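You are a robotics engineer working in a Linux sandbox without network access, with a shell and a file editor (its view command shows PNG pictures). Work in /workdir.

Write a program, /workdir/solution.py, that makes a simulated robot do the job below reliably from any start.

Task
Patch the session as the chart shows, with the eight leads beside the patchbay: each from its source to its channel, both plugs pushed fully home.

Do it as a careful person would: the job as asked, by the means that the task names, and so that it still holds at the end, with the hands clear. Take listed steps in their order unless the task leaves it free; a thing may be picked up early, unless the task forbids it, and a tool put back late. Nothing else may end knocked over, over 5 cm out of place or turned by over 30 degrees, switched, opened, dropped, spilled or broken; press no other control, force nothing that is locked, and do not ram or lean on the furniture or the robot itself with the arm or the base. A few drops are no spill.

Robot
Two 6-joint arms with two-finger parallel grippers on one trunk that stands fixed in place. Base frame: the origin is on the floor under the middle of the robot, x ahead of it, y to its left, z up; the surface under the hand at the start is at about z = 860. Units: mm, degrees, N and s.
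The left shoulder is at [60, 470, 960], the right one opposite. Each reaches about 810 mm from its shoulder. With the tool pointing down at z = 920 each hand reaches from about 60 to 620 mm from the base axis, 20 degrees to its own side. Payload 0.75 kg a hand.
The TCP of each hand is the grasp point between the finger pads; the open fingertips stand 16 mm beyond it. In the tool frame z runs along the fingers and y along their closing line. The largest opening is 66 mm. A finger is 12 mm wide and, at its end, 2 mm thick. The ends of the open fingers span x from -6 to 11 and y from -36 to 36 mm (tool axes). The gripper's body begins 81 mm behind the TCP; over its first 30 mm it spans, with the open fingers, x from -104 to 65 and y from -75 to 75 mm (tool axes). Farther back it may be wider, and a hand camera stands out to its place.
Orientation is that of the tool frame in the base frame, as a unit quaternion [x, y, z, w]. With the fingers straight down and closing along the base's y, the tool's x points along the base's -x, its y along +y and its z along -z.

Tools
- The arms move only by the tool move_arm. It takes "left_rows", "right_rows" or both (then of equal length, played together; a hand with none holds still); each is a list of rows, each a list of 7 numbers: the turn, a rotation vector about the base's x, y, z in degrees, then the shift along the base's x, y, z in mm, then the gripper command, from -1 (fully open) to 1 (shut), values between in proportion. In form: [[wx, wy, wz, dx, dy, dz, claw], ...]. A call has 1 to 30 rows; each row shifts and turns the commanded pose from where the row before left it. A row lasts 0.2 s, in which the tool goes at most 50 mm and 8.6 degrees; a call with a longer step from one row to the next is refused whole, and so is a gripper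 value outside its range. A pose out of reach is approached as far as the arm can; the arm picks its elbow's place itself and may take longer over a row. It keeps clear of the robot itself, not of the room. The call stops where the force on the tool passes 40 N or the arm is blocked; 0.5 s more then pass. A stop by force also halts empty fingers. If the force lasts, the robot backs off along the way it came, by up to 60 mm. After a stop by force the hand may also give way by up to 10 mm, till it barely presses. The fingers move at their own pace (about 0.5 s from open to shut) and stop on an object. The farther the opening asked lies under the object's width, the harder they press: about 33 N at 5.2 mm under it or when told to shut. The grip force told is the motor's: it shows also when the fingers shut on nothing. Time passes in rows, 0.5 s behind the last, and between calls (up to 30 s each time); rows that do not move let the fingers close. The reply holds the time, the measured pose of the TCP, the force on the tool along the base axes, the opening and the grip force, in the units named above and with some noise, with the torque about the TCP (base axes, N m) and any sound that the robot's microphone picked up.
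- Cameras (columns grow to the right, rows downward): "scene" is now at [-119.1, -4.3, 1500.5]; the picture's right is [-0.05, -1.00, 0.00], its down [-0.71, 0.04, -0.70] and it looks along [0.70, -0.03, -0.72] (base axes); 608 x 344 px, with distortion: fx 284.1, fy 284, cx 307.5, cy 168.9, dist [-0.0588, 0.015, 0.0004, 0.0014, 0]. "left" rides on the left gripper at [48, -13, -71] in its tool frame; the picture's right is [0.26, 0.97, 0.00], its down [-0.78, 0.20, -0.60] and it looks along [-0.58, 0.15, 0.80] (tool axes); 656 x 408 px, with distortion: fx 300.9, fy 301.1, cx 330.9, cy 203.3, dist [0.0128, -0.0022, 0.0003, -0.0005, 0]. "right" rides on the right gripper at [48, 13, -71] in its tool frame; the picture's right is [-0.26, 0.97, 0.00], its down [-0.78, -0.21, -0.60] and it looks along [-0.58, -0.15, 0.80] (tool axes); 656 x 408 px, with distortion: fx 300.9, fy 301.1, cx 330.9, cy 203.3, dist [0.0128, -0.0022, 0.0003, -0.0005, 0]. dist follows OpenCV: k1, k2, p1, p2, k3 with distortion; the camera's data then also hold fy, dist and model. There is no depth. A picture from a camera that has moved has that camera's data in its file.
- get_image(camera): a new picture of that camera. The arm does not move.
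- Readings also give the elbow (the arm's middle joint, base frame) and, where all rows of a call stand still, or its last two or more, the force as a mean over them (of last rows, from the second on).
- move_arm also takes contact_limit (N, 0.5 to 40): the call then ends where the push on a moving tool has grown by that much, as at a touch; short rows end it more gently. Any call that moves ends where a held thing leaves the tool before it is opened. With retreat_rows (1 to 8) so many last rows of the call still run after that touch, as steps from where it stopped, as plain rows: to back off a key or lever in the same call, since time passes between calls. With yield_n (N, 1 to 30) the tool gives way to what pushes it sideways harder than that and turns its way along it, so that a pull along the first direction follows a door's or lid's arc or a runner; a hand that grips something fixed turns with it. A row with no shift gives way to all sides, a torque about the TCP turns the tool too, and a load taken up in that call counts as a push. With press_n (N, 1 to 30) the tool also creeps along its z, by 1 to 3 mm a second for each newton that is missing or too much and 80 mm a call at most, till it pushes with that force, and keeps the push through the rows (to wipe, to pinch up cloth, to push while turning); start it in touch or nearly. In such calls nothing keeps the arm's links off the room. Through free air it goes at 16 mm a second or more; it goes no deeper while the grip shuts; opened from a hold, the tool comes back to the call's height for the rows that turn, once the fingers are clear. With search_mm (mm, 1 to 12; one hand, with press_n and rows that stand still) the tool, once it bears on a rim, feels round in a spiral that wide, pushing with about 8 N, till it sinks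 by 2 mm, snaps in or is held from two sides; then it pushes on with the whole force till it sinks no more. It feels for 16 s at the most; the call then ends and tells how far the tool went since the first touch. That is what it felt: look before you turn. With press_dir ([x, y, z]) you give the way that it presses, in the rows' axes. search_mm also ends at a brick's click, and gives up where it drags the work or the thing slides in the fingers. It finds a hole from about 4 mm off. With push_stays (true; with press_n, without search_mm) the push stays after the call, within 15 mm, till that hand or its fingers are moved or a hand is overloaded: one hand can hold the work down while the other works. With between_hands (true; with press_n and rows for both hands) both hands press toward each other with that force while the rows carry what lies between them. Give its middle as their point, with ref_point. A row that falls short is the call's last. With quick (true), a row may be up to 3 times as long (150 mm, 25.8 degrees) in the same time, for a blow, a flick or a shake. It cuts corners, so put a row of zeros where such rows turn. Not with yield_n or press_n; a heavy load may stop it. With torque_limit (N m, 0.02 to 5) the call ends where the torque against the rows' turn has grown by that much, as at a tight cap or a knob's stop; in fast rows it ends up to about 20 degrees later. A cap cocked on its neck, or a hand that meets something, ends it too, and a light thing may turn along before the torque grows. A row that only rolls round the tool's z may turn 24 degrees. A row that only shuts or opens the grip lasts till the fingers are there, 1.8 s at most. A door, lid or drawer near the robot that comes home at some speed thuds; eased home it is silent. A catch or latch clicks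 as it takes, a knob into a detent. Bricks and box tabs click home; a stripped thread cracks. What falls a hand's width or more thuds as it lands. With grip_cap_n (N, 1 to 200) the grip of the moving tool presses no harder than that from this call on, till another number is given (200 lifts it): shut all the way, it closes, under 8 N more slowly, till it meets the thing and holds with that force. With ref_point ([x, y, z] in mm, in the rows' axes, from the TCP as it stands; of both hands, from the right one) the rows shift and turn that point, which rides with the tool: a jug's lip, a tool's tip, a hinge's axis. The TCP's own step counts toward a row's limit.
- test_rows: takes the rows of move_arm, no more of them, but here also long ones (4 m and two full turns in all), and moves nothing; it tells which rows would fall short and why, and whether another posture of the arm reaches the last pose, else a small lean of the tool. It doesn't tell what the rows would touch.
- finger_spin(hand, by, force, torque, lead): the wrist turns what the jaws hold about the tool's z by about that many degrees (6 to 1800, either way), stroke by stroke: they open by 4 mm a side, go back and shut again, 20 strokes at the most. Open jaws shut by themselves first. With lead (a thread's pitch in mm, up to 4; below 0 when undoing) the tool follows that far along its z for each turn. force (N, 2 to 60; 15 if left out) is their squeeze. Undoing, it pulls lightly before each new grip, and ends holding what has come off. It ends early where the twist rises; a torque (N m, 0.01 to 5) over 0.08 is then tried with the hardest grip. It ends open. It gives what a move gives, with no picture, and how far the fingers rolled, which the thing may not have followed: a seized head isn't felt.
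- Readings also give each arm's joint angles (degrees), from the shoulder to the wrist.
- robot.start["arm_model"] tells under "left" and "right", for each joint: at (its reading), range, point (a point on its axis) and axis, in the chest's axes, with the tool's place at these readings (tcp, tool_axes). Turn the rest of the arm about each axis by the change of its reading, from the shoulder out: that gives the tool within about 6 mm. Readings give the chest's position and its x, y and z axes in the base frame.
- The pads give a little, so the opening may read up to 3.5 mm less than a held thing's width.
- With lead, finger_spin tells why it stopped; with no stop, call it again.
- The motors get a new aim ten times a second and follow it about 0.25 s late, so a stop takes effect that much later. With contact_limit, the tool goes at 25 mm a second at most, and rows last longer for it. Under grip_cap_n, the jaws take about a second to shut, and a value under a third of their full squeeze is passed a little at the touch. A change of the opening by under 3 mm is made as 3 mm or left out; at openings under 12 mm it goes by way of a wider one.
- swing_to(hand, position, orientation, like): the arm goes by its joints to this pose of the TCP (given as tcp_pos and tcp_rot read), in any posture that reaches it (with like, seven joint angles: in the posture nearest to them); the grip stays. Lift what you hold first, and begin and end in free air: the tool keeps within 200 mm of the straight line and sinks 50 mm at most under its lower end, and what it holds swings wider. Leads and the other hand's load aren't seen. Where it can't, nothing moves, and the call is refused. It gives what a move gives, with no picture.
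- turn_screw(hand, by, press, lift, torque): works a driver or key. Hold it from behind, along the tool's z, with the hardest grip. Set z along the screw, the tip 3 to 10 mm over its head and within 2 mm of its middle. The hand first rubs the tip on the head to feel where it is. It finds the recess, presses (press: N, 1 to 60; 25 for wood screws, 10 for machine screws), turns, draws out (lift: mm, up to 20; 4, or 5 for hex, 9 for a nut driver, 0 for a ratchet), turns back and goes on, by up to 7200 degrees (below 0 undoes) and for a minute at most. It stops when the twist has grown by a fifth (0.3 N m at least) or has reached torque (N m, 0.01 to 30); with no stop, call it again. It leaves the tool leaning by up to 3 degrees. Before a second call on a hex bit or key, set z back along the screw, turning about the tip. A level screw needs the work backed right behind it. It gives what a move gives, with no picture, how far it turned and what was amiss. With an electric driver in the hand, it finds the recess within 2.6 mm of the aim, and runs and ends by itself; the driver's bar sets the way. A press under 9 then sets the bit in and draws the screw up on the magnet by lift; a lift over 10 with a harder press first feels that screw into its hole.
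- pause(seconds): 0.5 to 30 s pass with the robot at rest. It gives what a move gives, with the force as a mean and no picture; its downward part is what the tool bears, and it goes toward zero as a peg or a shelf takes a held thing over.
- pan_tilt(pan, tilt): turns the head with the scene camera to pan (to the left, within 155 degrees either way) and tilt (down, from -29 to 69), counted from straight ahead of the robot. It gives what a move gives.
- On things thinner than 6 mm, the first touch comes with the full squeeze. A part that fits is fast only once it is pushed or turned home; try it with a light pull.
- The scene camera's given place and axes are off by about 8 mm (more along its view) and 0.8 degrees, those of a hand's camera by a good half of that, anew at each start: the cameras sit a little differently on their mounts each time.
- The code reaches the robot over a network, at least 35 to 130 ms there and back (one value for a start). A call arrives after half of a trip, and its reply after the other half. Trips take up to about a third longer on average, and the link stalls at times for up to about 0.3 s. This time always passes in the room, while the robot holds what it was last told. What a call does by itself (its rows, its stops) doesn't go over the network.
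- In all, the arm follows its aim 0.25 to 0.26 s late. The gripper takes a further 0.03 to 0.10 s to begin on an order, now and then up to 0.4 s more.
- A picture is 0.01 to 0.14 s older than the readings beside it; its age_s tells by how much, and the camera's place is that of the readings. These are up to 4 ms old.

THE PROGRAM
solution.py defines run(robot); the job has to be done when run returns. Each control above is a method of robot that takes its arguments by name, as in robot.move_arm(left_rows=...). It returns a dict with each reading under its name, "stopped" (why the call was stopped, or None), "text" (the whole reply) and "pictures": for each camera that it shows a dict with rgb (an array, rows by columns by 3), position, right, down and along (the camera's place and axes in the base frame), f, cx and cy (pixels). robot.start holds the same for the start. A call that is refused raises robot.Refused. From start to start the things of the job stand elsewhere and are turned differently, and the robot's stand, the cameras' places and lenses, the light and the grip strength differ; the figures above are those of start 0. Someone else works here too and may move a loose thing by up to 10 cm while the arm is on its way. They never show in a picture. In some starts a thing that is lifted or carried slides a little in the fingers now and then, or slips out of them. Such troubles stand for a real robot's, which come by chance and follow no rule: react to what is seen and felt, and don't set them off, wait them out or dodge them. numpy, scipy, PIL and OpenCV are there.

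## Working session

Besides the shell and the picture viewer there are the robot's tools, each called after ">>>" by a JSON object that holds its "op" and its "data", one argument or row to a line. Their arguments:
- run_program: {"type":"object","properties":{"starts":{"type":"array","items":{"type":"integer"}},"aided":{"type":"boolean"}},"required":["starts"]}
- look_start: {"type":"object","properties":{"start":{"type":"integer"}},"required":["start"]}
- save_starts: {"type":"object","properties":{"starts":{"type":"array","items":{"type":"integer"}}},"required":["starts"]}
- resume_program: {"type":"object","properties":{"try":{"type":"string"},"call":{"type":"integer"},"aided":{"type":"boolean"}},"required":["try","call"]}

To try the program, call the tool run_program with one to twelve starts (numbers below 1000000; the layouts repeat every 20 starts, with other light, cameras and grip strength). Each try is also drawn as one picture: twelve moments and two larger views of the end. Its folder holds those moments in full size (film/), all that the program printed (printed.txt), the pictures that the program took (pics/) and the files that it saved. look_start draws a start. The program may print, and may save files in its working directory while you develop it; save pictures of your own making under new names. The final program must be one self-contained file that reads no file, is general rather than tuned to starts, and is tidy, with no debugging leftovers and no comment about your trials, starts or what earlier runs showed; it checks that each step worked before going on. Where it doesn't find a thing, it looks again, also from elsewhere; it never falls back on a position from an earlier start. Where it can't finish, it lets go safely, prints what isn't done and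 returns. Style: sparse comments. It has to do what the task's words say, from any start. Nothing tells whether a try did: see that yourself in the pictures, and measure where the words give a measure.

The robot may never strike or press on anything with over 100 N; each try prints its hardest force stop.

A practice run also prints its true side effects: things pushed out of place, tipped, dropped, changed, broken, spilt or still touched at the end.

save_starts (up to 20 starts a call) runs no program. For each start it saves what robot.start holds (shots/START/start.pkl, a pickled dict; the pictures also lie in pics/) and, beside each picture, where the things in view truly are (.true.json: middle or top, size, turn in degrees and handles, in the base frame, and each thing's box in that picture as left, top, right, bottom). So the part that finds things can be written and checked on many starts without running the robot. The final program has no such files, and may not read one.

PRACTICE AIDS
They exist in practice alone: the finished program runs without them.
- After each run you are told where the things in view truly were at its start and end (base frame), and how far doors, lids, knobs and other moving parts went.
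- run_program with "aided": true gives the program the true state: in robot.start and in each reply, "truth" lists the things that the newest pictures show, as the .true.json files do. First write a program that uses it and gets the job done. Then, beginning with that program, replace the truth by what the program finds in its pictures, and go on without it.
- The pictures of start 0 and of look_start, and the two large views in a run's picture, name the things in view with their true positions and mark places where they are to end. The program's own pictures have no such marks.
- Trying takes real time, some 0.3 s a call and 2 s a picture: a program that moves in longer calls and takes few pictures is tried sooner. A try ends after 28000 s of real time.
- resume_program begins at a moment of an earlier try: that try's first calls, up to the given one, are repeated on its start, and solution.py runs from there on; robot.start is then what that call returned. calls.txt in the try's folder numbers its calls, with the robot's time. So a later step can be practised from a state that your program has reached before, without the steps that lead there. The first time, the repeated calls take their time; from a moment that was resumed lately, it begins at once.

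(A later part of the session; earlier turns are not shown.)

```bash
cd /workdir && cat src/p0_head.py src/p4_hand.py
```

```text
"""Patches eight leads into a desk patchbay as its chart shows."""
from collections import namedtuple
from contextlib import suppress
from copy import copy
from functools import lru_cache
from itertools import product

import cv2
import numpy as np
from scipy.optimize import least_squares
from scipy.spatial.transform import Rotation

UP = np.array([0.0, 0.0, 1.0])


def unit(v):
    return np.asarray(v, float) / np.linalg.norm(v, axis=-1, keepdims=True)


def turn(vector):
    return Rotation.from_rotvec(vector).as_matrix()


def turn_of(matrix):
    return Rotation.from_matrix(matrix).as_rotvec()


def about_z(degrees):
    return turn(UP * np.radians(degrees))


def heading(v):
    return float(np.degrees(np.arctan2(v[1], v[0])))


def wrap(degrees):
    return (degrees + 180.0) % 360.0 - 180.0


class View:
    """A picture, freed of distortion, with the place and axes of its camera in some frame."""

    def __init__(self, picture, white=(0.0, 0.0)):
        self.picture = picture  #DEV
        self.lens = np.array([[picture["f"], 0, picture["cx"]], [0, picture.get("fy", picture["f"]), picture["cy"]], [0, 0, 1]])
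        self.size = picture["rgb"].shape[1::-1]
        maps = cv2.initUndistortRectifyMap(self.lens, np.array(picture.get("dist", np.zeros(5)), float), None,
                                           self.lens, self.size, cv2.CV_32FC1)
        self.rgb = cv2.remap(picture["rgb"], *maps, cv2.INTER_CUBIC, borderMode=cv2.BORDER_REPLICATE)
        self.logs = np.log(cv2.GaussianBlur(self.rgb.astype(np.float32), (0, 0), 0.6) + 8)
        self.chroma = self.logs[..., [0, 2]] - self.logs[..., [1]] - np.float32(white)
        self.place = np.array(picture["position"], float)
        self.axes = Rotation.from_matrix(np.array([picture["right"], picture["down"], picture["along"]], float).T).as_matrix()

    def at(self, place, axes):
        view = copy(self)
        view.place, view.axes = place, axes
        return view

    def within(self, origin, axes):
        return self.at(axes.T @ (self.place - origin), axes.T @ self.axes)

    def project(self, points):
        rays = (np.asarray(points, float) - self.place) @ (self.axes @ self.lens.T)
        return rays[..., :2] / np.maximum(rays[..., 2:], 1.0)

    def ray(self, pixel):
        return unit(self.axes @ np.linalg.solve(self.lens, [*pixel, 1.0]))

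    def shows(self, pixels, margin=1):
        return np.all((pixels >= margin) & (pixels <= np.array(self.size) - 1 - margin), -1)

    def sample(self, image, points):
        """Values of the image at a 2-D array of points; zero where they are out of view."""
        return cv2.remap(image, self.project(points).astype(np.float32), None, cv2.INTER_LINEAR)


def grid(origin, first, second, half_first, half_second, step):
    a = np.arange(-round(half_first / step), round(half_first / step) + 1) * step
    b = np.arange(-round(half_second / step), round(half_second / step) + 1) * step
    return np.asarray(origin, float) + a[:, None, None] * np.asarray(first) + b[None, :, None] * np.asarray(second)


def peak(score):
    """Row and column of the highest value, to a fraction of a cell."""
    i, j = np.unravel_index(np.argmax(score), score.shape)
    place = [float(i), float(j)]
    for axis, (line, k) in enumerate(((score[:, j], i), (score[i], j))):
        if 0 < k < len(line) - 1:
            place[axis] += 0.5 * (line[k - 1] - line[k + 1]) / min(line[k - 1] - 2 * line[k] + line[k + 1], -1e-6)
    return np.array(place), float(score[i, j])



SLACK = np.radians([0.21, 0.6, 0.4, 0.12, 0.1, 0.2])
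COMPLIANCE = np.radians([0.4, 0.28, 0.217, 1.0, 0.53, 1.8])
FRICTION = np.array([0.2, 1.3, 1.25, 0.05, 0.12, 0.07])
FLEX, OPEN, PAD_GIVE = np.radians(0.35), 66.0, 0.066


class Trouble(Exception):
    """A step did not work and has to be taken again."""


class Snag(Trouble):
    """The cord of the held plug is caught."""


def tool_axes(axis, closing, angle):
    """Axes of a tool that holds a plug at `angle` degrees to its fingers, the tip on the camera's side."""
    cos, sin, normal = np.cos(np.radians(angle)), np.sin(np.radians(angle)), np.cross(axis, closing)
    return np.array([axis * sin - normal * cos, closing, axis * cos + normal * sin]).T


def upright(bearing, lean=0.0):
    """Axes of a tool that points down, its camera toward `bearing`, leaning away from the camera by `lean`."""
    return tool_axes(-UP, about_z(bearing) @ -EY, lean)


def wound(anchor, place, axes):
    """By how many degrees a cord, which leaves the fingers away from the camera, goes round them to get to a jack."""
    return wrap(heading(anchor - place) - heading(axes[:, 1]) + 90)


class Hand:
    """One arm, moved in the patchbay's frame. A Kalman filter keeps track of what its readings are off by."""

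    def __init__(self, robot, name):
        start = robot.start
        self.robot, self.name, self.side = robot, name, 1 if name == "left" else -1
        self.chain = Chain(start["arm_model"][name], np.array(start["chest position"]), start["chest axes"])
        self.slack, self.claw = np.zeros(6), -1.0
        self.held, self.heard, self.barred = None, "", set()
        self.anchor, self.wound = None, 0.0
        self.read(start)
        self.mount = View(start["pictures"][name]).within(*self.chain.forward(self.joints)[:2])
        self.mount_shift, self.white, self.aim = np.zeros(3), np.array([0.09, -0.1]), self.joints
        self.expect_bay([380.0, 0.0, 910.0], 0.0)

    def expect_bay(self, origin, yaw):
        """State: the patchbay's origin and heading, then the lasting and the passing offsets of the joints."""
        self.state = np.r_[origin, np.radians([yaw, 0, 1.0, -1.3, 0, 0, 0]), np.zeros(6)]
        self.doubt = np.diag(np.r_[10, 10, 4, np.radians([1.5, 1.5, 1.0, 1.2, 2.5, 2.5, 2.5]), np.full(6, FLEX)] ** 2)

    def read(self, reply):
        place, axes = reply[self.name + "_tcp_pos"], Rotation.from_quat(reply[self.name + "_tcp_rot"]).as_matrix()
        self.joints = self.chain.solve(place, axes, np.radians(reply[self.name + "_joint angles"])[JOINTS])[0]
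        self.gap, self.force = reply[self.name + "_finger_gap"], np.array(reply[self.name + "_contact_force"])
        self.width = self.gap + PAD_GIVE * reply[self.name + "_grip_force"]

    def frame(self):
        return self.state[:3], turn(UP * self.state[3]), self.state[4:10] + self.state[10:]

    def pose(self, joints=None):
        origin, frame, offsets = self.frame()
        place, axes, _ = self.chain.forward((self.joints if joints is None else joints) + offsets)
        return frame.T @ (place - origin), frame.T @ axes

    def joints_for(self, place, axes, seed=None):
        """Joint angles that bring the tool to a pose, or None where it is out of reach."""
        origin, frame, offsets = self.frame()
        joints = self.chain.reach(origin + frame @ place, frame @ axes, None if seed is None else seed + offsets)
        return None if joints is None else joints - offsets

    def shoulder(self):
        origin, frame, _ = self.frame()
        return frame.T @ (self.chain.points[1] - origin)

    def inward(self, place):
        """Bearing from a place to the shoulder."""
        return heading(self.shoulder() - place)

    def within_reach(self, place, axes):
        """The pose, with the tool raised away from the shoulder as far as is needed to reach it."""
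        hinge = unit(np.cross(UP, self.shoulder() - place))
        for angle in np.radians(np.arange(0, 100, 4)):
            if self.joints_for(place, turn(hinge * angle) @ axes) is not None:
                return place, turn(hinge * angle) @ axes
        raise Trouble("a place is out of reach")

    def path(self, poses, pace):
        """Joint angles row by row: straight lines between the poses, turning as the joints would."""
        path = [self.joints]
        for place, axes in poses:
            first, last = path[-1], self.joints_for(place, axes)
            if last is None:
                raise Trouble("a place is out of reach")
            begin = self.pose(first)[0]
            turns = [self.pose(first + (last - first) * share)[1] for share in np.linspace(0, 1, 7)]
            swing = 6 * max(np.degrees(np.linalg.norm(turn_of(b @ a.T))) for a, b in zip(turns, turns[1:]))
            count = int(max(np.linalg.norm(place - begin) / pace, swing / 7.5)) + 1
            for share in np.arange(1, count + 1) / count:
                blend = first + (last - first) * share
                straight = self.joints_for(begin + (place - begin) * share, self.pose(blend)[1], blend)
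                path.append(blend if straight is None else straight)
        return path

    def hold(self, plug, anchor, choosy):
        """Notes the plug that the fingers have shut on, and the jack in which the other end of its lead stands, if any."""
        place, axes = self.pose()
        note("log", "picked at", axes.T @ (plug.middle - place))  #DEV
        if not self.holds():
            raise Trouble("the fingers missed the plug")
        if choosy and self.width > 2 * RADIUS + 1.3:
            raise Trouble("the fingers have caught a cord with the plug")
        self.held = Plug(axes.T @ (plug.middle - place) * [1, 0, 1], unit(axes.T @ plug.axis * [1, 0, 1]))
        self.anchor, self.barred, self.wound = anchor, set(), 0.0 if anchor is None else wound(anchor, place, axes)

    def headroom(self, target):
        """How high the cord lets the tip of the held plug go over a jack."""
        return 78 if self.anchor is None else np.interp(np.linalg.norm(target - self.anchor), (150, 210), (90, 72))

    def winding(self, path):
        """How much farther the cord winds round the hand along a path."""
        return 0.0 if self.anchor is None else wrap(np.diff([wound(self.anchor, *self.pose(joints)) for joints in path])).sum()

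    def winding_to(self, target, swings):
        """For each swing of the hand at a jack, how far the cord ends wound round it, and how far the way there leads
        round the lead's other plug: on the far side of it, if the cord would otherwise wind too far."""
        sweep = wrap(heading(target - self.anchor) - heading(self.pose()[0] - self.anchor))
        path = self.path([self.within_reach(target + UP * 115, upright(self.inward(target), 28))], 100)
        coils = self.wound + sweep - wrap(np.diff([heading(self.pose(joints)[1][:, 1]) for joints in path])).sum() - swings
        laps = 360 * np.sign(coils) * (np.abs(coils) > 195)
        return coils - laps, sweep - laps

    def go(self, *poses, gap=None, pace=40.0, **options):
        path = self.path(poses, pace)
        self.claw = self.claw if gap is None else 1 - 2 * gap / OPEN
        self.follow(path, **options)

    def ease(self, *poses, touching=False):
        """Moves a held plug in short stages, and backs off where its cord pulls."""
        path, begin, way = self.path(poses, 34), 0, 0.0
        for end in range(1, len(path)):
            (place, axes), (next_place, next_axes) = self.pose(path[end - 1]), self.pose(path[end])
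            way += np.linalg.norm(next_place - place) + 50 * np.linalg.norm(turn_of(next_axes @ axes.T))
            if way > (70 if self.anchor is None else 28) or end == len(path) - 1:
                self.follow(path[begin:end + 1], touching=touching and not begin)
                if self.tugged():
                    self.follow(path[max(begin - 1, 0):end + 1][::-1], touching=True)
                    raise Snag("a cord is caught")
                begin, way = end, 0.0

    def follow(self, path, push=0.0, touching=False, **options):
        """Moves along a path. Each joint is aimed ahead by its friction and by its share of a downward push."""
        note("path", self, path)  #DEV
        if self.held:
            self.wound += self.winding(path)
        rows, (place, axes, _) = [], self.chain.forward(self.aim if touching else self.joints + self.slack)
        for before, joints in zip(path, path[1:]):
            self.slack = np.clip(self.slack + 15 * (joints - before), -SLACK, SLACK)
            self.aim = joints + self.slack - COMPLIANCE * self.chain.forward(joints)[2][2] * push / 1000
            next_place, next_axes, _ = self.chain.forward(self.aim)
            row = np.r_[np.degrees(turn_of(next_axes @ axes.T)), next_place - place]
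            parts = int(max(np.linalg.norm(row[:3]) / 8.55, np.linalg.norm(row[3:]) / 49.5)) + 1
            rows += [row / parts] * parts
            place, axes = next_place, next_axes
        for first in range(0, len(rows), 30):
            reply = self.play(rows[first:first + 30], **options)
            if reply["stopped"]:
                raise Trouble("the arm was stopped")

    def tugged(self):
        """Whether the force on the tool is more than the joints' friction explains."""
        by_friction = np.linalg.pinv(self.chain.forward(self.joints)[2].T)[:3] * FRICTION * 1000
        load = self.force + by_friction @ (self.slack / SLACK)
        tug = np.linalg.solve(np.eye(3) + by_friction @ by_friction.T / 38, load)
        note("log", "   tug", tug) if np.linalg.norm(tug) > 4.5 else None  #DEV
        return np.linalg.norm(tug) > 7.5

    def settle(self, place, axes, matter=(1, 1, 1)):
        """A last short move, repeated where the joints' friction leaves the tool off along the axes that matter."""
        for _ in range(3):
            self.go((place, axes), pace=14)
            if np.linalg.norm((self.pose()[0] - place) * matter) < 2.5 or self.force[2] > 12:
                return

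    def withdraw(self):
        """Backs the open fingers out from among the cords. If a loop hangs on them, they go down and turn out of it."""
        place, axes = self.pose()
        way = -axes[:, 2] if axes[2, 2] < -0.7 else UP
        low, high = (place + way * max((height - place[2]) / way[2], 5) for height in (72, 125))
        for swing in np.array([0, 70, -70, 110]) * (1 if self.wound > 0 else -1):
            spin = about_z(swing)
            turned = (low, low + spin @ (high - low), low + spin @ (high - low) + UP * 25)
            with suppress(Trouble):
                if swing:
                    self.go(self.within_reach(low, self.pose()[1]), self.within_reach(low, spin @ axes), gap=16, pace=30)
                self.go(*[self.within_reach(point, spin @ axes) for point in turned], pace=30)
                if not self.tugged():
                    return
            note("log", "SNAG", swing)  #DEV

    def rise(self, height):
        """Backs out along the fingers and goes up to a height, unless the tool is there already."""
        if not self.held and floor_at(self.pose()[0]) == 0 and self.pose()[0][2] < 100:
            self.withdraw()
        place, axes = self.pose()
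        if place[2] < height - 10:
            back = place + (UP if self.held else -axes[:, 2]) * min(25, height - place[2])
            move = self.ease if self.held else self.go
            move(self.within_reach(back, axes), self.within_reach(np.r_[back[:2], height], axes))

    def over_cords(self, place, axes):
        """Poses on the way to another that keep the empty hand above the cords on the panel."""
        here, here_axes = self.pose()
        over = [abs(end[1]) < BAY_HALF[1] + 15 for end in (here, place)]
        if not any(over) and here[1] * place[1] > 0 or np.linalg.norm((here - place)[:2]) < 30:
            return []
        return [self.within_reach(np.r_[end[:2], 150], turned) for end, turned, needed in
                ((here, here_axes, over[0] or not over[1]), (place, axes, over[1] or not over[0])) if needed and end[2] < 135]

    def over_panel(self, place, axes):
        """Poses on the way to another that keep a held plug above those in the panel, if the way leads across it."""
        here, here_axes = self.pose()
        if not floor_at(np.linspace(here, place, 12)).max() == 0:
            return []
        return [self.within_reach(np.r_[end[:2], 115], turned) for end, turned in ((here, here_axes), (place, axes))]

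    def play(self, rows, **options):
        rows = [[*map(float, row), self.claw] for row in rows]
        try:
            reply = self.robot.move_arm(**{self.name + "_rows": rows}, **options)
        except self.robot.Refused as refusal:
            raise Trouble("a move was refused") from refusal
        self.take_in(reply)
        if reply["stopped"]:
            self.slack, self.aim = np.zeros(6), self.joints
        return reply

    def take_in(self, reply):
        before = self.joints
        self.read(reply)
        self.heard += str(reply.get("heard") or "")
        keep = np.exp(-0.03 - np.linalg.norm(self.joints - before) / 0.7)
        decay = np.r_[np.ones(10), np.full(6, keep)]
        self.state = self.state * decay
        self.doubt = self.doubt * np.outer(decay, decay) + np.diag((1 - decay ** 2) * FLEX ** 2)

    def grip(self, gap, **options):
        self.claw = 1 - 2 * gap / OPEN
        return self.play([np.zeros(6)], **options)

    def holds(self):
        return 9.5 < self.gap < 15.5

    def tip(self):
        place, axes = self.pose()
        return place + axes @ tip_of(self.held)

    def camera(self, view):
        place, axes = self.pose()
        return view.at(place + axes @ (self.mount.place + self.mount_shift), axes @ self.mount.axes)

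    def snap(self):
        reply = self.robot.get_image(camera=self.name)
        self.heard += str(reply.get("heard") or "")
        view = View(reply["pictures"][self.name], self.white)
        axes = view.axes @ self.mount.axes.T
        self.joints = self.chain.solve(view.place - axes @ self.mount.place, axes, self.joints)[0]
        return self.camera(view)

    def look(self, anew=False):
        """A new view in the patchbay's frame, corrected by the panel where it shows. The patchbay may have been jogged."""
        view = self.snap()
        _, frame, offsets = self.frame()
        jacobian = self.chain.forward(self.joints + offsets)[2]
        shifts, turns = frame.T @ jacobian[:3], frame.T @ jacobian[3:]
        by_joint = np.vstack([shifts + np.cross(turns.T, view.place - self.pose()[0]).T, turns])
        by_state = np.c_[np.vstack([-frame.T, np.zeros((3, 3))]), -np.r_[np.cross(UP, view.place), UP], by_joint, by_joint]
        state, prior, self.marks = self.state, self.doubt, 0
        for jog, needed in ((0.02, 3), (1.0, 10)):
            loosened = prior + np.diag(np.r_[6, 6, 0, 0.025, np.zeros(12)] * jog) ** 2
            doubt = by_state @ loosened @ by_state.T + np.diag([0.01] * 3 + [1e-6] * 3)
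            reach = float(np.clip(round(3 * np.sqrt(np.diag(doubt) @ [1, 1, 0, 2e4, 2e4, 0])), 5, 16))
            fit = register_anew(view, doubt) if anew else register(view, doubt, np.zeros(6), reach)
            if fit and fit[2] >= max(needed, 1.5 * self.marks + 2, min(fit[3] / 3, 7) * (reach > 10)):
                nudge, left, self.marks, missed = fit
                gain = loosened @ by_state.T @ np.linalg.inv(doubt)
                self.state, self.doubt = state + gain @ nudge, loosened - gain @ (doubt - left) @ gain.T
                note("log", "   look jogged", fit[2:]) if jog == 1 else None  #DEV
                if self.marks > 0.4 * missed:
                    break
        note("look", self, view, self.camera(view), reach, self.marks and (0, 0, self.marks, missed))  #DEV
        return self.camera(view)
```

```bash
cd /workdir && cat src/p5_job.py && sed -n 1,330p src/p6_job.py
```

```text
CHART = {"red": (1, 3), "blue": (2, 1), "yellow": (3, 5), "green": (4, 2),
         "orange": (5, 7), "white": (6, 4), "purple": (7, 8), "pink": (8, 6)}
JACKS = list(product(("source", "channel"), range(1, 9)))
# Where a plug's middle lies in the tool's frame when the fingers hold its body, or bear on it from behind.
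PAD, BEYOND = np.array([5.5, 0.0, 9.0]), np.array([16.8, 0.0, 28.8])
GRIP_ANGLE, PARKED_DEPTH, HOME_DEPTH, SEATED_HEIGHT, DOUBTED = 28.0, 17.0, TIP - COLLAR, 19.5, 0.5
SPAN, DANGLE_HEIGHT, SURE, ANGLES = 200.0, 205.0, 0.43, (6.0, 38.0)


def gripped(angle, middle=np.array([4.0, 0.0, 10.0])):
    return Plug(middle, np.array([np.sin(np.radians(angle)), 0.0, np.cos(np.radians(angle))]))


def poised(held, bearing, tip):
    """The tool's pose that holds a plug upright with its tip at a point."""
    axes = upright(bearing, hand_angle(held))
    return tip - axes @ tip_of(held), axes


def wall_spots():
    """Places on the patchbay's front and cheeks, each with the bearing from which a plug is set against it."""
    spots = [(-BAY_HALF[0], y, 0) for y in range(-133, 134, 38)]
    for side in (1, -1):
        spots += [(x, side * BAY_HALF[1], -side * bearing) for x, bearing in ((25, 90), (0, 90), (-30, 90), (-54, 110))]
        spots += [(-BAY_HALF[0], side * 159, side * 20)]
    return spots


def pivoting(held, point, bearing, lean, goal):
    """Poses that swing a held plug to `goal` degrees from the fingers, its tip pressed against a wall at a point."""
    ahead, poses = about_z(bearing) @ EX, []
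    for share in np.linspace(0, 1, 8):
        now = lean * (1 - share ** 2)
        axes, plug = upright(bearing, now), gripped(now + (hand_angle(held) - lean) * (1 - share) + goal * share, held.middle)
        poses.append((point + ahead * (4 - 5 * share) - axes @ (tip_of(plug) - plug.axis * SHAFT_RADIUS), axes))
    return poses


def hand_points(gap):
    """Points on the fingers, the camera and the body of the gripper, in the tool's frame."""
    finger = ((16, 0, 11, 2), (4, -5, 15, 5), (-8, -8, 18, 8), (-20, -10, 22, 11), (-32, -12, 26, 14),
              (-45, -15, 30, 16), (-63, -20, 28, 22))
    points = [(x, k * (gap / 2 + out * share), z)
              for z, back, front, out in finger for x in (back, front) for k in (-1, 1) for share in (0, 1)]
    points += [(x, y, z) for x, z in ((45, -60), (55, -59), (64, -58), (71, -67), (78, -77)) for y in range(-33, 34, 11)]
    points += product((-35, 35), (-42 - gap / 2, -26 - gap / 2, 26 + gap / 2, 42 + gap / 2), (-81,))
    points += [(x, y, z) for x, z in ((-34, -81), (-50, -81), (-68, -94), (-86, -105), (-104, -105)) for y in range(-24, 25, 16)]
    points += product((-104,), (-25, 25), (-135,))
    return np.array(points + list(product((-45, 45), (-45, 45), (-200,))), float)


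def outside_rod(points, first, last, radius):
    share = np.clip((points - first) @ (last - first) / np.sum((last - first) ** 2), 0, 1)
    return np.linalg.norm(points - first - share[..., None] * (last - first), axis=-1) - radius


def outside_fixtures(points, front, back):
    """Distance from the patchbay's sides, the chart, the desk's front and the things at its back; floors may be touched."""
    x, y, z = np.moveaxis(points, -1, 0)
    bay = np.max([np.abs(x) - BAY_HALF[0], np.abs(y) - BAY_HALF[1], np.where(z > -1.5, z + 8, z)], 0)
    chart = np.max([0.3 * (z + BAY_HEIGHT) - 0.95 * (x - 85), y - 250, -200 - y, z - 250], 0)
    return np.min([bay, chart, np.maximum(back - x, z - 45), np.maximum(front - x, z + BAY_HEIGHT + 10)], 0)


def goals_of(colour):
    return list(zip(("source", "channel"), CHART[colour]))


def winding(way):
    """By how many degrees a cord winds round the hand while its plugs, one after the other, go from jack to jack."""
    (first, one), (second, other) = way
    return sum(abs(wrap(heading(jack(*fixed) - jack(*end)) - heading(jack(*fixed) - jack(*start))))
               for start, end, fixed in ((first, one, second), (second, other, one)))


def route(colour, side, seated, reach, barred=()):
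    """The cheapest way for a lead that lies on one side: its cost and, plug by plug, the first jack and the goal.

    A plug that one hand can't bring to its goal is stood loosely in a free jack, from where it is taken on.
    The first plug stays near its own side, so that the second isn't dragged onto the panel."""
    standing, goals = [key for key in seated if seated[key] == colour], goals_of(colour)
    free = [key for key in JACKS if key not in seated and side in reach[key]]
    spots = {key: jack(*key) for key in JACKS}
    crowd = {key: sum(abs(key[1] - other[1]) + (key[0] != other[0]) <= 1 for other in seated) for key in JACKS}

    def stops(index, goal):
        options = []
        for key in standing[index:index + 1] or free:
            drag = np.interp(side * spots[key][1], (-95, -57, -19, 19, 57, 133), (12, 8, 2.5, 0.9, 0.1, 0)) * (index == 0)
            if index == len(standing) and key in barred:
                continue
            if key == goal:
                options.append((drag, key))
            elif key not in goals and reach[key] & reach[goal]:
                way = abs(spots[key][1] - spots[goal][1]) / 400
                options.append((drag + 1.5 + way + 0.25 * crowd[key] + 0.3 * (key[0] == "source"), key))
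        return sorted(options)[:6]

    ways = []
    for one, other in (goals, goals[::-1]):
        for (cost, first), (more, second) in product(stops(0, one), stops(1, other)):
            strain = max(np.linalg.norm(spots[first] - spots[second]) - SPAN, 0)
            if first != second and strain < 37:
                way = [(first, one), (second, other)]
                beyond = 0.8 * ((first[0], second[0]) == ("channel", "source"))
                ways.append((cost + more + beyond + strain / 4 + min(winding(way), winding(way[::-1])) / 120, way))
    return min(ways, default=(50, None))


def working_order(places, reach):
    """The order of the leads, given by their distances to the left: inner ones first, unless free jacks would run out."""
    @lru_cache(None)
    def best(left):
        seated = {key: colour for colour in places if colour not in left for key in goals_of(colour)}
        options = []
        for colour in left:
            between = sum(0 < places[other] / places[colour] < 1 for other in left)
            cost, rest = best(tuple(other for other in left if other != colour))
            options.append((cost + 4 * between + route(colour, np.sign(places[colour]), seated, reach)[0], (colour,) + rest))
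        return min(options, default=(0, ()))

    return best(tuple(places))[1]


class Job:
    def __init__(self, robot):
        self.robot = robot
        self.hands = {1: Hand(robot, "left"), -1: Hand(robot, "right")}
        self.loose = {colour: [] for colour in CHART}
        self.seated, self.proud, self.reach, self.sides = {}, {}, {}, {}
        self.caught, self.fast, self.stalls = set(), set(), dict.fromkeys(JACKS, 0)
        self.bay, self.setbacks = None, 0

    def standing(self, colour):
        return [key for key in self.seated if self.seated[key] == colour]

    def done(self, colour):
        return all(self.seated.get(key) == colour and not self.proud[key] for key in goals_of(colour))

    def anchor(self, colour, but=None):
        return next((jack(*key) for key in self.standing(colour) if key != but), None)

    def disturb(self, colour, but=None, more=()):
        """From here on, the places of the lead's loose plugs are mere guesses."""
        places = [*more, *(plug.middle for plug in self.loose[colour] if plug is not but)]
        self.loose[colour] = [Plug(np.r_[place[:2], floor_at(place) + RADIUS], -EX, 0.0) for place in places]

    def clearance(self, place, axes, gap, but=None):
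        """Distance of the hand from what it could hit, for one pose or many. The fingertips may slide along a wall."""
        points = place[..., None, :] + hand_points(gap) @ np.swapaxes(axes, -1, -2)
        rods = [(jack(*key), jack(*key) + UP * (height + self.proud[key]), radius)
                for key in self.seated if key is not but for height, radius in ((28, RADIUS), (58 if self.proud[key] > 5 else 42, 4))]
        for plug in sum(self.loose.values(), []):
            if plug is not but and np.linalg.norm(place - plug.middle, axis=-1).min() < 120:
                rods += [(plug.middle - 10 * plug.axis, plug.middle + 15 * plug.axis, RADIUS), (plug.middle, tip_of(plug), 2)]
        wanted = but.middle if isinstance(but, Plug) else np.zeros(3)
        front, back = wanted[0] + 2 * RADIUS if hangs(wanted) else -np.inf, max(200, wanted[0] + 80)
        rooms = np.min([outside_fixtures(points, front, back)] + [outside_rod(points, *rod) for rod in rods], 0)
        return (rooms + np.interp(hand_points(gap)[:, 2], (-30, 4), (0, 6))).min(-1)

    def liked(self):
        """A turn of the hand that differs from try to try, so that what failed isn't just repeated."""
        return (0, 30, -30)[self.setbacks % 3]

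    def nearest_hand(self, spot):
        return min(self.hands.values(), key=lambda hand: np.linalg.norm(hand.shoulder() - spot) - hand.side * spot[1])

    def use(self, hand):
        """Takes the other hand out of the way."""
        other = self.hands[-hand.side]
        if other.side * other.pose()[0][1] < 290:
            self.rest(other)
        return hand

    def rest(self, hand):
        hand.rise(150)
        hand.go(hand.within_reach(np.array([-50, hand.side * 350, 170]), upright(hand.side * 140)), pace=48)

    def scene(self):
        return View(self.robot.get_image(camera="scene")["pictures"]["scene"])

    def bay_has_moved(self):
        if self.bay is None:
            return True
        view, (origin, yaw, _) = self.scene(), self.bay
        note("log", "bay", *find_bay(view), find_bay(view, origin, [yaw], (12, 12))[2])  #DEV
        return find_bay(view)[2] > max(find_bay(view, origin, [yaw - 2, yaw, yaw + 2], (12, 12))[2] + 0.1, 0.4)

    def look(self, hand):
        view = hand.look()
        if hand.marks < 6 and self.bay_has_moved():
            raise Trouble("the patchbay has moved")
        return view

    def set_out(self):
        """Finds the patchbay, sets each hand's readings right by it, and looks for the leads."""
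        for hand in self.hands.values():
            hand.rise(150)
            hand.go((hand.shoulder() + about_z(-15 * hand.side) @ [210, 0, 150], upright(180)), gap=OPEN)
        for pan in (25, -25, 0, 0):
            bay = find_bay(self.scene())
            note("log", "bay", *bay)  #DEV
            if bay[2] > 0.28:
                break
            self.robot.pan_tilt(pan=pan, tilt=48)
        else:
            raise Trouble("the patchbay is not to be seen")
        self.loose = {colour: [] for colour in CHART}
        for hand in self.hands.values():
            hand.expect_bay(*bay[:2])
            self.calibrate(hand)
            self.look_over(hand)
        for colour in CHART:
            self.sides.setdefault(colour, -400 if sum(np.sign(list(self.sides.values()))) > 0 else 400)
        for key in JACKS:
            self.reach[key] = {side for side, hand in self.hands.items()
                               if self.stance(hand, key, gripped(GRIP_ANGLE - 2), swings=np.zeros(1)) is not None}
        self.bay = bay

    def look_over(self, hand):
        """Looks for the leads on a hand's side of the patchbay, and looks further while fewer than half have shown there."""
        for count, (x, distance) in enumerate(((-8, 275), (10, 430), (-70, 280), (85, 280), (85, 420))):
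            if count < 2 or sum(y * hand.side > 0 for y in self.sides.values()) < len(CHART) / 2:
                self.survey(hand, np.array([x, hand.side * distance, -43]), CHART)
            for colour, plugs in self.loose.items():
                if plugs:
                    self.sides[colour] = np.mean([plug.middle[1] for plug in plugs])

    def calibrate(self, hand):
        views = [hand.snap()]
        for bearing in (180, 150, 210):
            hand.go(hand.within_reach(np.array([-30, hand.side * 300, 140]), upright(bearing, -15)))
            views.append(hand.snap())
            shift = mount_shift([view.at(hand.mount.place, hand.mount.axes) for view in views], hand.gap)
            note("log", "mount", shift)  #DEV
            if shift is not None:
                hand.mount_shift = shift
                break
        for distance, height, bearing in ((160, 135, 80), (130, 170, 100), (190, 150, 60)):
            hand.go(hand.within_reach(np.array([-20, hand.side * distance, height]), upright(hand.side * bearing, -10)))
            view = hand.look(anew=True)
            if hand.marks:
                hand.white = hand.white + white_of(view)
                return
        raise Trouble("a hand's camera doesn't find the patchbay")

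    def survey(self, hand, spot, colours, bearing=180):
        options = []
        for swing, lean in product(range(-30, 31, 30), (25, 15)) if hangs(spot) else product(range(-120, 121, 30), (-15, 5)):
            axes = upright(bearing + swing, lean)
            place = spot - axes @ [-24, 0, 125 if hangs(spot) else 150]
            options.append((abs(swing - self.liked()) / 30 + (lean > 0) + max(25 - self.clearance(place, axes, OPEN), 0), place, axes))
        for _, place, axes in sorted(options, key=lambda option: option[0]):
            if hand.joints_for(place, axes) is not None:
                hand.go(*hand.over_cords(place, axes), (place, axes), gap=OPEN, pace=48)
                return self.sight(hand.look(), colours, spot, 230)
        return []

    def sight(self, view, colours, around, within):
        """Notes the loose plugs that a view shows, and returns them."""
        def is_standing(plug, colour):
            ray = unit(plug.middle - view.place)
            return any(outside_rod(plug.middle, jack(*key), jack(*key) + UP * TIP, 10) < 0 or self.seated[key] == colour
                       and np.linalg.norm(np.cross(self.expected(key).middle - view.place, ray)) < 13 for key in self.seated)

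        def confirmed(plug, colour):
            alike = [old.quality for old in self.loose[colour] if np.linalg.norm(plug.middle - old.middle) < 14 and plug.axis @ old.axis > 0.9]
            return plug._replace(quality=max([plug.quality] + alike))

        seen = []
        for colour in colours:
            fresh = [confirmed(plug, colour) for plug in loose_plugs(view, colour, around, within)]
            fresh = [plug for plug in fresh if plug.quality > SURE and not is_standing(plug, colour)]
            note("plugs", view, colour, fresh)  #DEV
            old = [plug for plug in self.loose[colour]
                   if all(np.linalg.norm(plug.middle - new.middle) > 18 for new in fresh)]
            self.loose[colour] = (fresh + old)[:2 - len(self.standing(colour))]
            seen += [plug for plug in self.loose[colour] if any(plug is new for new in fresh)]
        return seen

    def find(self, colour):
        """The loose plugs of a lead, the one to be taken first ahead. Where it has been handled, they are looked for anew."""
        known, standing = self.loose[colour], self.standing(colour)
        if sum(plug.quality > SURE for plug in known) < 2:
            guess = max((plug.middle for plug in known), key=lambda middle: abs(middle[1]), default=np.array([0, self.sides[colour], -43]))
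            for key in standing:
                away = (guess - jack(*key)) * [1, 1, 0]
                guess = guess - unit(away + 1e-6) * max(np.linalg.norm(away) - 210, 0)
            spots = [np.array([x, y, RADIUS + floor_at([x, y])]) for x in (-60, 100) for y in range(-480, 481, 120) if x < 0 or abs(y) > 200]
            spots = [spot for spot in spots if all(np.linalg.norm(spot - jack(*key)) < 280 for key in standing)]
            spots = [guess] + sorted(spots, key=lambda spot: np.linalg.norm(spot - guess))
            edge = [np.array([-115, jack(*key)[1] + np.sign(guess[1]) * aside, -110]) for key in standing for aside in (60, -90)]
            spots = spots[:2] + edge[:1] + spots[2:3] + edge[1:] + spots[3:] * bool(self.setbacks or not standing)
            for spot in spots:
                hand = self.use(self.nearest_hand(spot))
                if self.survey(hand, spot, [colour], hand.side * (180 if hangs(spot) else 120)):
                    break
            self.loose[colour] = [plug for plug in self.loose[colour] if plug.quality > SURE]
        cramped = any(abs(plug.middle[1]) < 240 for plug in self.loose[colour])
        return sorted(self.loose[colour], key=lambda plug: abs(plug.middle[1]), reverse=not cramped)

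    def grasp(self, hand, plug):
        """The tool's pose and opening for a loose plug, chosen to keep clear of what is around it, or None."""
        level, options = unit(np.cross(plug.axis + 1e-3 * EX, UP)), []
        level = unit(np.cross(np.cross(plug.axis, level), plug.axis))
        for angle, roll, skew in product((28, 40, 55, 65, 73, 81, 90, 100, 108), range(-180, 180, 10), (0, -12, 12)):
            axes = tool_axes(plug.axis, turn(plug.axis * np.radians(roll)) @ level, angle)
            slant = np.degrees(np.arccos(np.clip(-axes[2, 2], -1, 1)))
            if slant < 50:
                cost = 0.06 * angle + 1.5 * (angle > 30) + (slant / 25) ** 2 + 4 * abs(axes[2, 1]) + 0.2 * abs(skew)
                options.append((cost, axes @ about_z(skew)))
        if not options:
            return None
        costs, axes = (np.array(part) for part in zip(*options))
        costs, choices = costs + min(self.setbacks, 3) * np.sin(axes[:, :2, 0] @ about_z(100 * self.setbacks)[0, :2] * 3), []
        for gap in (30, 22):
            corners = plug.middle + (hand_points(gap)[:8] - PAD) @ axes.swapaxes(1, 2)
            short = np.clip((floor_at(plug.middle) - corners[..., 2]).max(1), 0, 0 if hangs(plug.middle) else None) / -axes[:, 2, 2]
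            places = plug.middle - axes @ PAD - axes[..., 2] * short[:, None]
            room = np.min([self.clearance(places - axes[..., 2] * back, axes, gap, plug) for back in (0, 12, 30, 55)], 0)
            total = costs + 0.3 * (30 - gap) + np.clip(10 - room, 0, None) + 0.5 * short + 3 * np.clip(short - 4, 0, None)
            choices += [choice for choice in zip(total, room, places, axes, [gap] * len(axes)) if choice[1] > 5.5 - 0.8 * self.setbacks]
        for cost, room, place, axes, gap in sorted(choices, key=lambda choice: choice[0])[:300]:
            if all(hand.joints_for(place - axes[:, 2] * back, axes) is not None for back in (0, 30, 55)):
                note("log", "grasp", cost, room, gap, np.degrees(np.arccos(np.clip([axes[:, 2] @ plug.axis, -axes[2, 2]], -1, 1))))  #DEV
                return place, axes, gap
        return None

    def pick(self, hand, colour, plug, grasp):
        for _ in range(2):
            place, axes, gap = grasp
            hover = hand.within_reach(place - axes[:, 2] * 55 + axes[:, 0] * 20 * (axes[:, 0] @ plug.axis) ** 2, axes)
            wide = next((wide for wide in (OPEN, 50) if self.clearance(*hover, wide, plug) > 8), 36)
            above = hand.within_reach(np.r_[hover[0][:2], max(hover[0][2] + 40, 85)], axes)
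            hand.go(*hand.over_cords(*above), above, hover, gap=wide)
            seen = self.sight(hand.look(), [colour], plug.middle, 70)
            if not seen:
                self.disturb(colour)
                raise Trouble("a plug is not where it was")
            before, plug = plug, min(seen, key=lambda other: np.linalg.norm(other.middle - plug.middle))
            grasp = self.grasp(hand, plug)
            if grasp is None:
                raise Trouble("a plug can't be gripped where it lies")
            if np.linalg.norm(plug.middle - before.middle) < 25 and np.linalg.norm(turn_of(grasp[1] @ axes.T)) < 0.45:
                break
        place, axes, gap = grasp
        self.disturb(colour, but=plug)
        hand.go(*[(place - axes[:, 2] * back, axes) for back in (50, 42, 28, 22, 14)], gap=gap, pace=14)
        hand.settle(place - UP, axes, matter=(1, 1, 0))
        hand.grip(0)
        hand.hold(plug, self.anchor(colour), self.setbacks < 4)
        place, axes = hand.pose()
        rises = (20, max(40, (40 if floor_at(plug.middle) else 85) - place[2]))
        hand.ease(*[hand.within_reach(place + unit(UP - axes[:, 2]) * rise, axes) for rise in rises], touching=True)
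        self.inspect(hand, colour, 4, 8)

    def rake(self, hand, plug):
        """Draws a plug that leaves the fingers no room into the open, with the shut fingertips. Tells whether it could."""
        shaft = np.r_[(plug.middle + plug.axis * (COLLAR + 8))[:2], floor_at(plug.middle) + 2.5]
        away = unit(np.cross(plug.axis + 1e-3 * EX, UP))
        away *= np.sign(away @ (plug.middle - EX * 120))
        stroke = away * np.clip((shaft[0] + 85) / max(-away[0], 0.01), 12, 34)
        bearings = sorted(heading(away) + np.array([90, -90]), key=lambda bearing: abs(wrap(bearing - hand.inward(shaft))))
        for behind, tilt, bearing in product((11, 8, 6, 4), (18, 28), bearings):
            axes = turn(np.cross(UP, away) * np.radians(tilt)) @ upright(bearing)
            start = shaft - away * behind - axes @ [5.5, 0, 16]
            places = start + np.array([UP * 110, UP * 45, UP * 14, 0 * UP, stroke, stroke + UP * 50])
            rooms = [self.clearance(place, axes, 0, plug) for place in places]
            if min(rooms[:4]) > 6.5 and min(rooms) > 0 and all(hand.joints_for(place, axes) is not None for place in places):
                break
        else:
            return False
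        note("log", "RAKE", behind, tilt, bearing, np.array(rooms))  #DEV
        above, near, over, down, end, clear = [(place, axes) for place in places]
        self.use(hand).go(*hand.over_cords(*above), above, near, gap=0)
        hand.look()
        hand.settle(*over)
        hand.go(down, down, end, end, clear, pace=12)
        return True

    def inspect(self, hand, colour, slide, swing):
        """Measures anew how the plug sits in the fingers, if need be with the hand turned aside. Returns the view."""
        for aside in (25, -50, 25):
            if not hand.holds():
                raise Trouble("the plug has slipped out")
            seen = hand.look()
            view = seen.within(*hand.pose())
            held = held_plug(view, colour, hand.held, slide, swing)
            sure = held.quality > (0.2 if np.linalg.norm(tip_of(held) - tip_of(hand.held)) < 1.5 * slide else 0.33)
            if held.quality < 0.4:
                other = max((held_plug(view, colour, gripped(angle), 7, 20) for angle in (-20, 20, 60, 100)), key=lambda plug: plug.quality)
                if other.quality > max(held.quality + 0.04, 0.33):
                    held, sure = other, True
            note("held", hand, view, colour, held)  #DEV
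            if sure:
                hand.held = held
                return seen
            place, axes = hand.pose()
            hand.go(hand.within_reach(place + UP * 12, about_z(aside) @ axes))
        self.lay_down(hand, colour)
        raise Trouble("the plug can't be seen in the fingers")

    def lay_down(self, hand, colour):
        """Puts the held plug on the desk beside the patchbay, or as near to there as its cord allows."""
        spot, axes = np.array([20, hand.side * 235, 45]), upright(hand.side * 120, -10)
        for key in self.standing(colour):
            if np.linalg.norm((spot - jack(*key))[:2]) > SPAN + 20:
                spot, axes = np.array([-90, jack(*key)[1] + hand.side * 100, 45]), upright(hand.side * 90)
        with suppress(Snag):
            if hand.anchor is None:
                self.dangle(hand, colour, hand.side * 120, 40)
            hand.ease(*hand.over_panel(spot, axes), hand.within_reach(spot, axes))
        place, axes = hand.pose()
        lowest = floor_at(hand.tip()) + RADIUS + max(-(axes @ tip_of(hand.held))[2], 15)
        places = [np.r_[place[:2], height] for height in np.arange(lowest, place[2], 8)]
        place = next((low for low in places if self.clearance(low, axes, 24) > 2), place)
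        hand.go(hand.within_reach(place, axes))
        hand.grip(24, grip_cap_n=200)
        hand.held = None
        self.disturb(colour, more=[place])
        hand.withdraw()

    def straighten(self, hand, colour, key, goal):
        """Swings the plug toward the line of the fingers, by its tip against a side of the patchbay. Tells whether it could."""
        held, anchors, options = hand.held, [jack(*key) + UP * 50 for key in self.standing(colour)], []
        leans = {max(hand_angle(held) + dip - 90, 0): dip for dip in (0, 10, 20, 30)}
        for (x, y, bearing), z, lean in product(wall_spots(), (-32, -22), leans):
            poses = pivoting(held, np.array([x, y, z]), bearing, lean, goal)
            place, axes = poses[0]
            room = self.clearance(*map(np.array, zip(*poses)), 12).min()
            boot = place + axes @ (held.middle + held.axis * (BOOT - 12))
            stretch = max((np.linalg.norm(boot - anchor) for anchor in anchors), default=0)
            cost = ((30 - leans[lean]) / 12) ** 2 + 0.6 * max(7 - room, 0) + 0.08 * (z + 32) + 0.5 * (bearing % 90 > 0)
            cost += np.linalg.norm(place - hand.pose()[0]) / 100 + np.linalg.norm(place - jack(*key)) / 200
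            cost += (max(stretch - 220, 0) / 8 if anchors else -x / 40) + 1.5 * (abs(bearing) < 45)
            if room > -1 and stretch < 250:
                options.append((cost, poses, about_z(bearing) @ -EX))
        choices = []
        for cost, poses, out in sorted(options, key=lambda option: option[0]):
            if choices and cost > min(choice[0] for choice in choices):
                break
            (place, axes), (last, last_axes) = poses[0], poses[-1]
            before = [(place + out * 22 + UP * 60, axes), (place + out * 20 + UP * 10, axes), (place + out * 18, axes)]
            after = [(last, last_axes), (last, last_axes), (last + out * 12 + UP * 5, last_axes), (last + out * 14 + UP * 45, last_axes)]
            if all(hand.joints_for(*pose) is not None for pose in before[:1] + poses[::3] + after[-1:]):
                coil = hand.wound + hand.winding(hand.path([*hand.over_panel(*before[0]), before[0]], 100))
                choices.append((cost + max(abs(coil) - 195, 0) / 8, before, poses, after))
        if not choices:
            return False
        _, before, poses, after = min(choices, key=lambda choice: choice[0])
        note("log", "pivot", _, len(choices), 0, poses[0][0] + poses[0][1] @ tip_of(held), goal)  #DEV
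        hand.ease(*hand.over_panel(*before[0]), *before)
```

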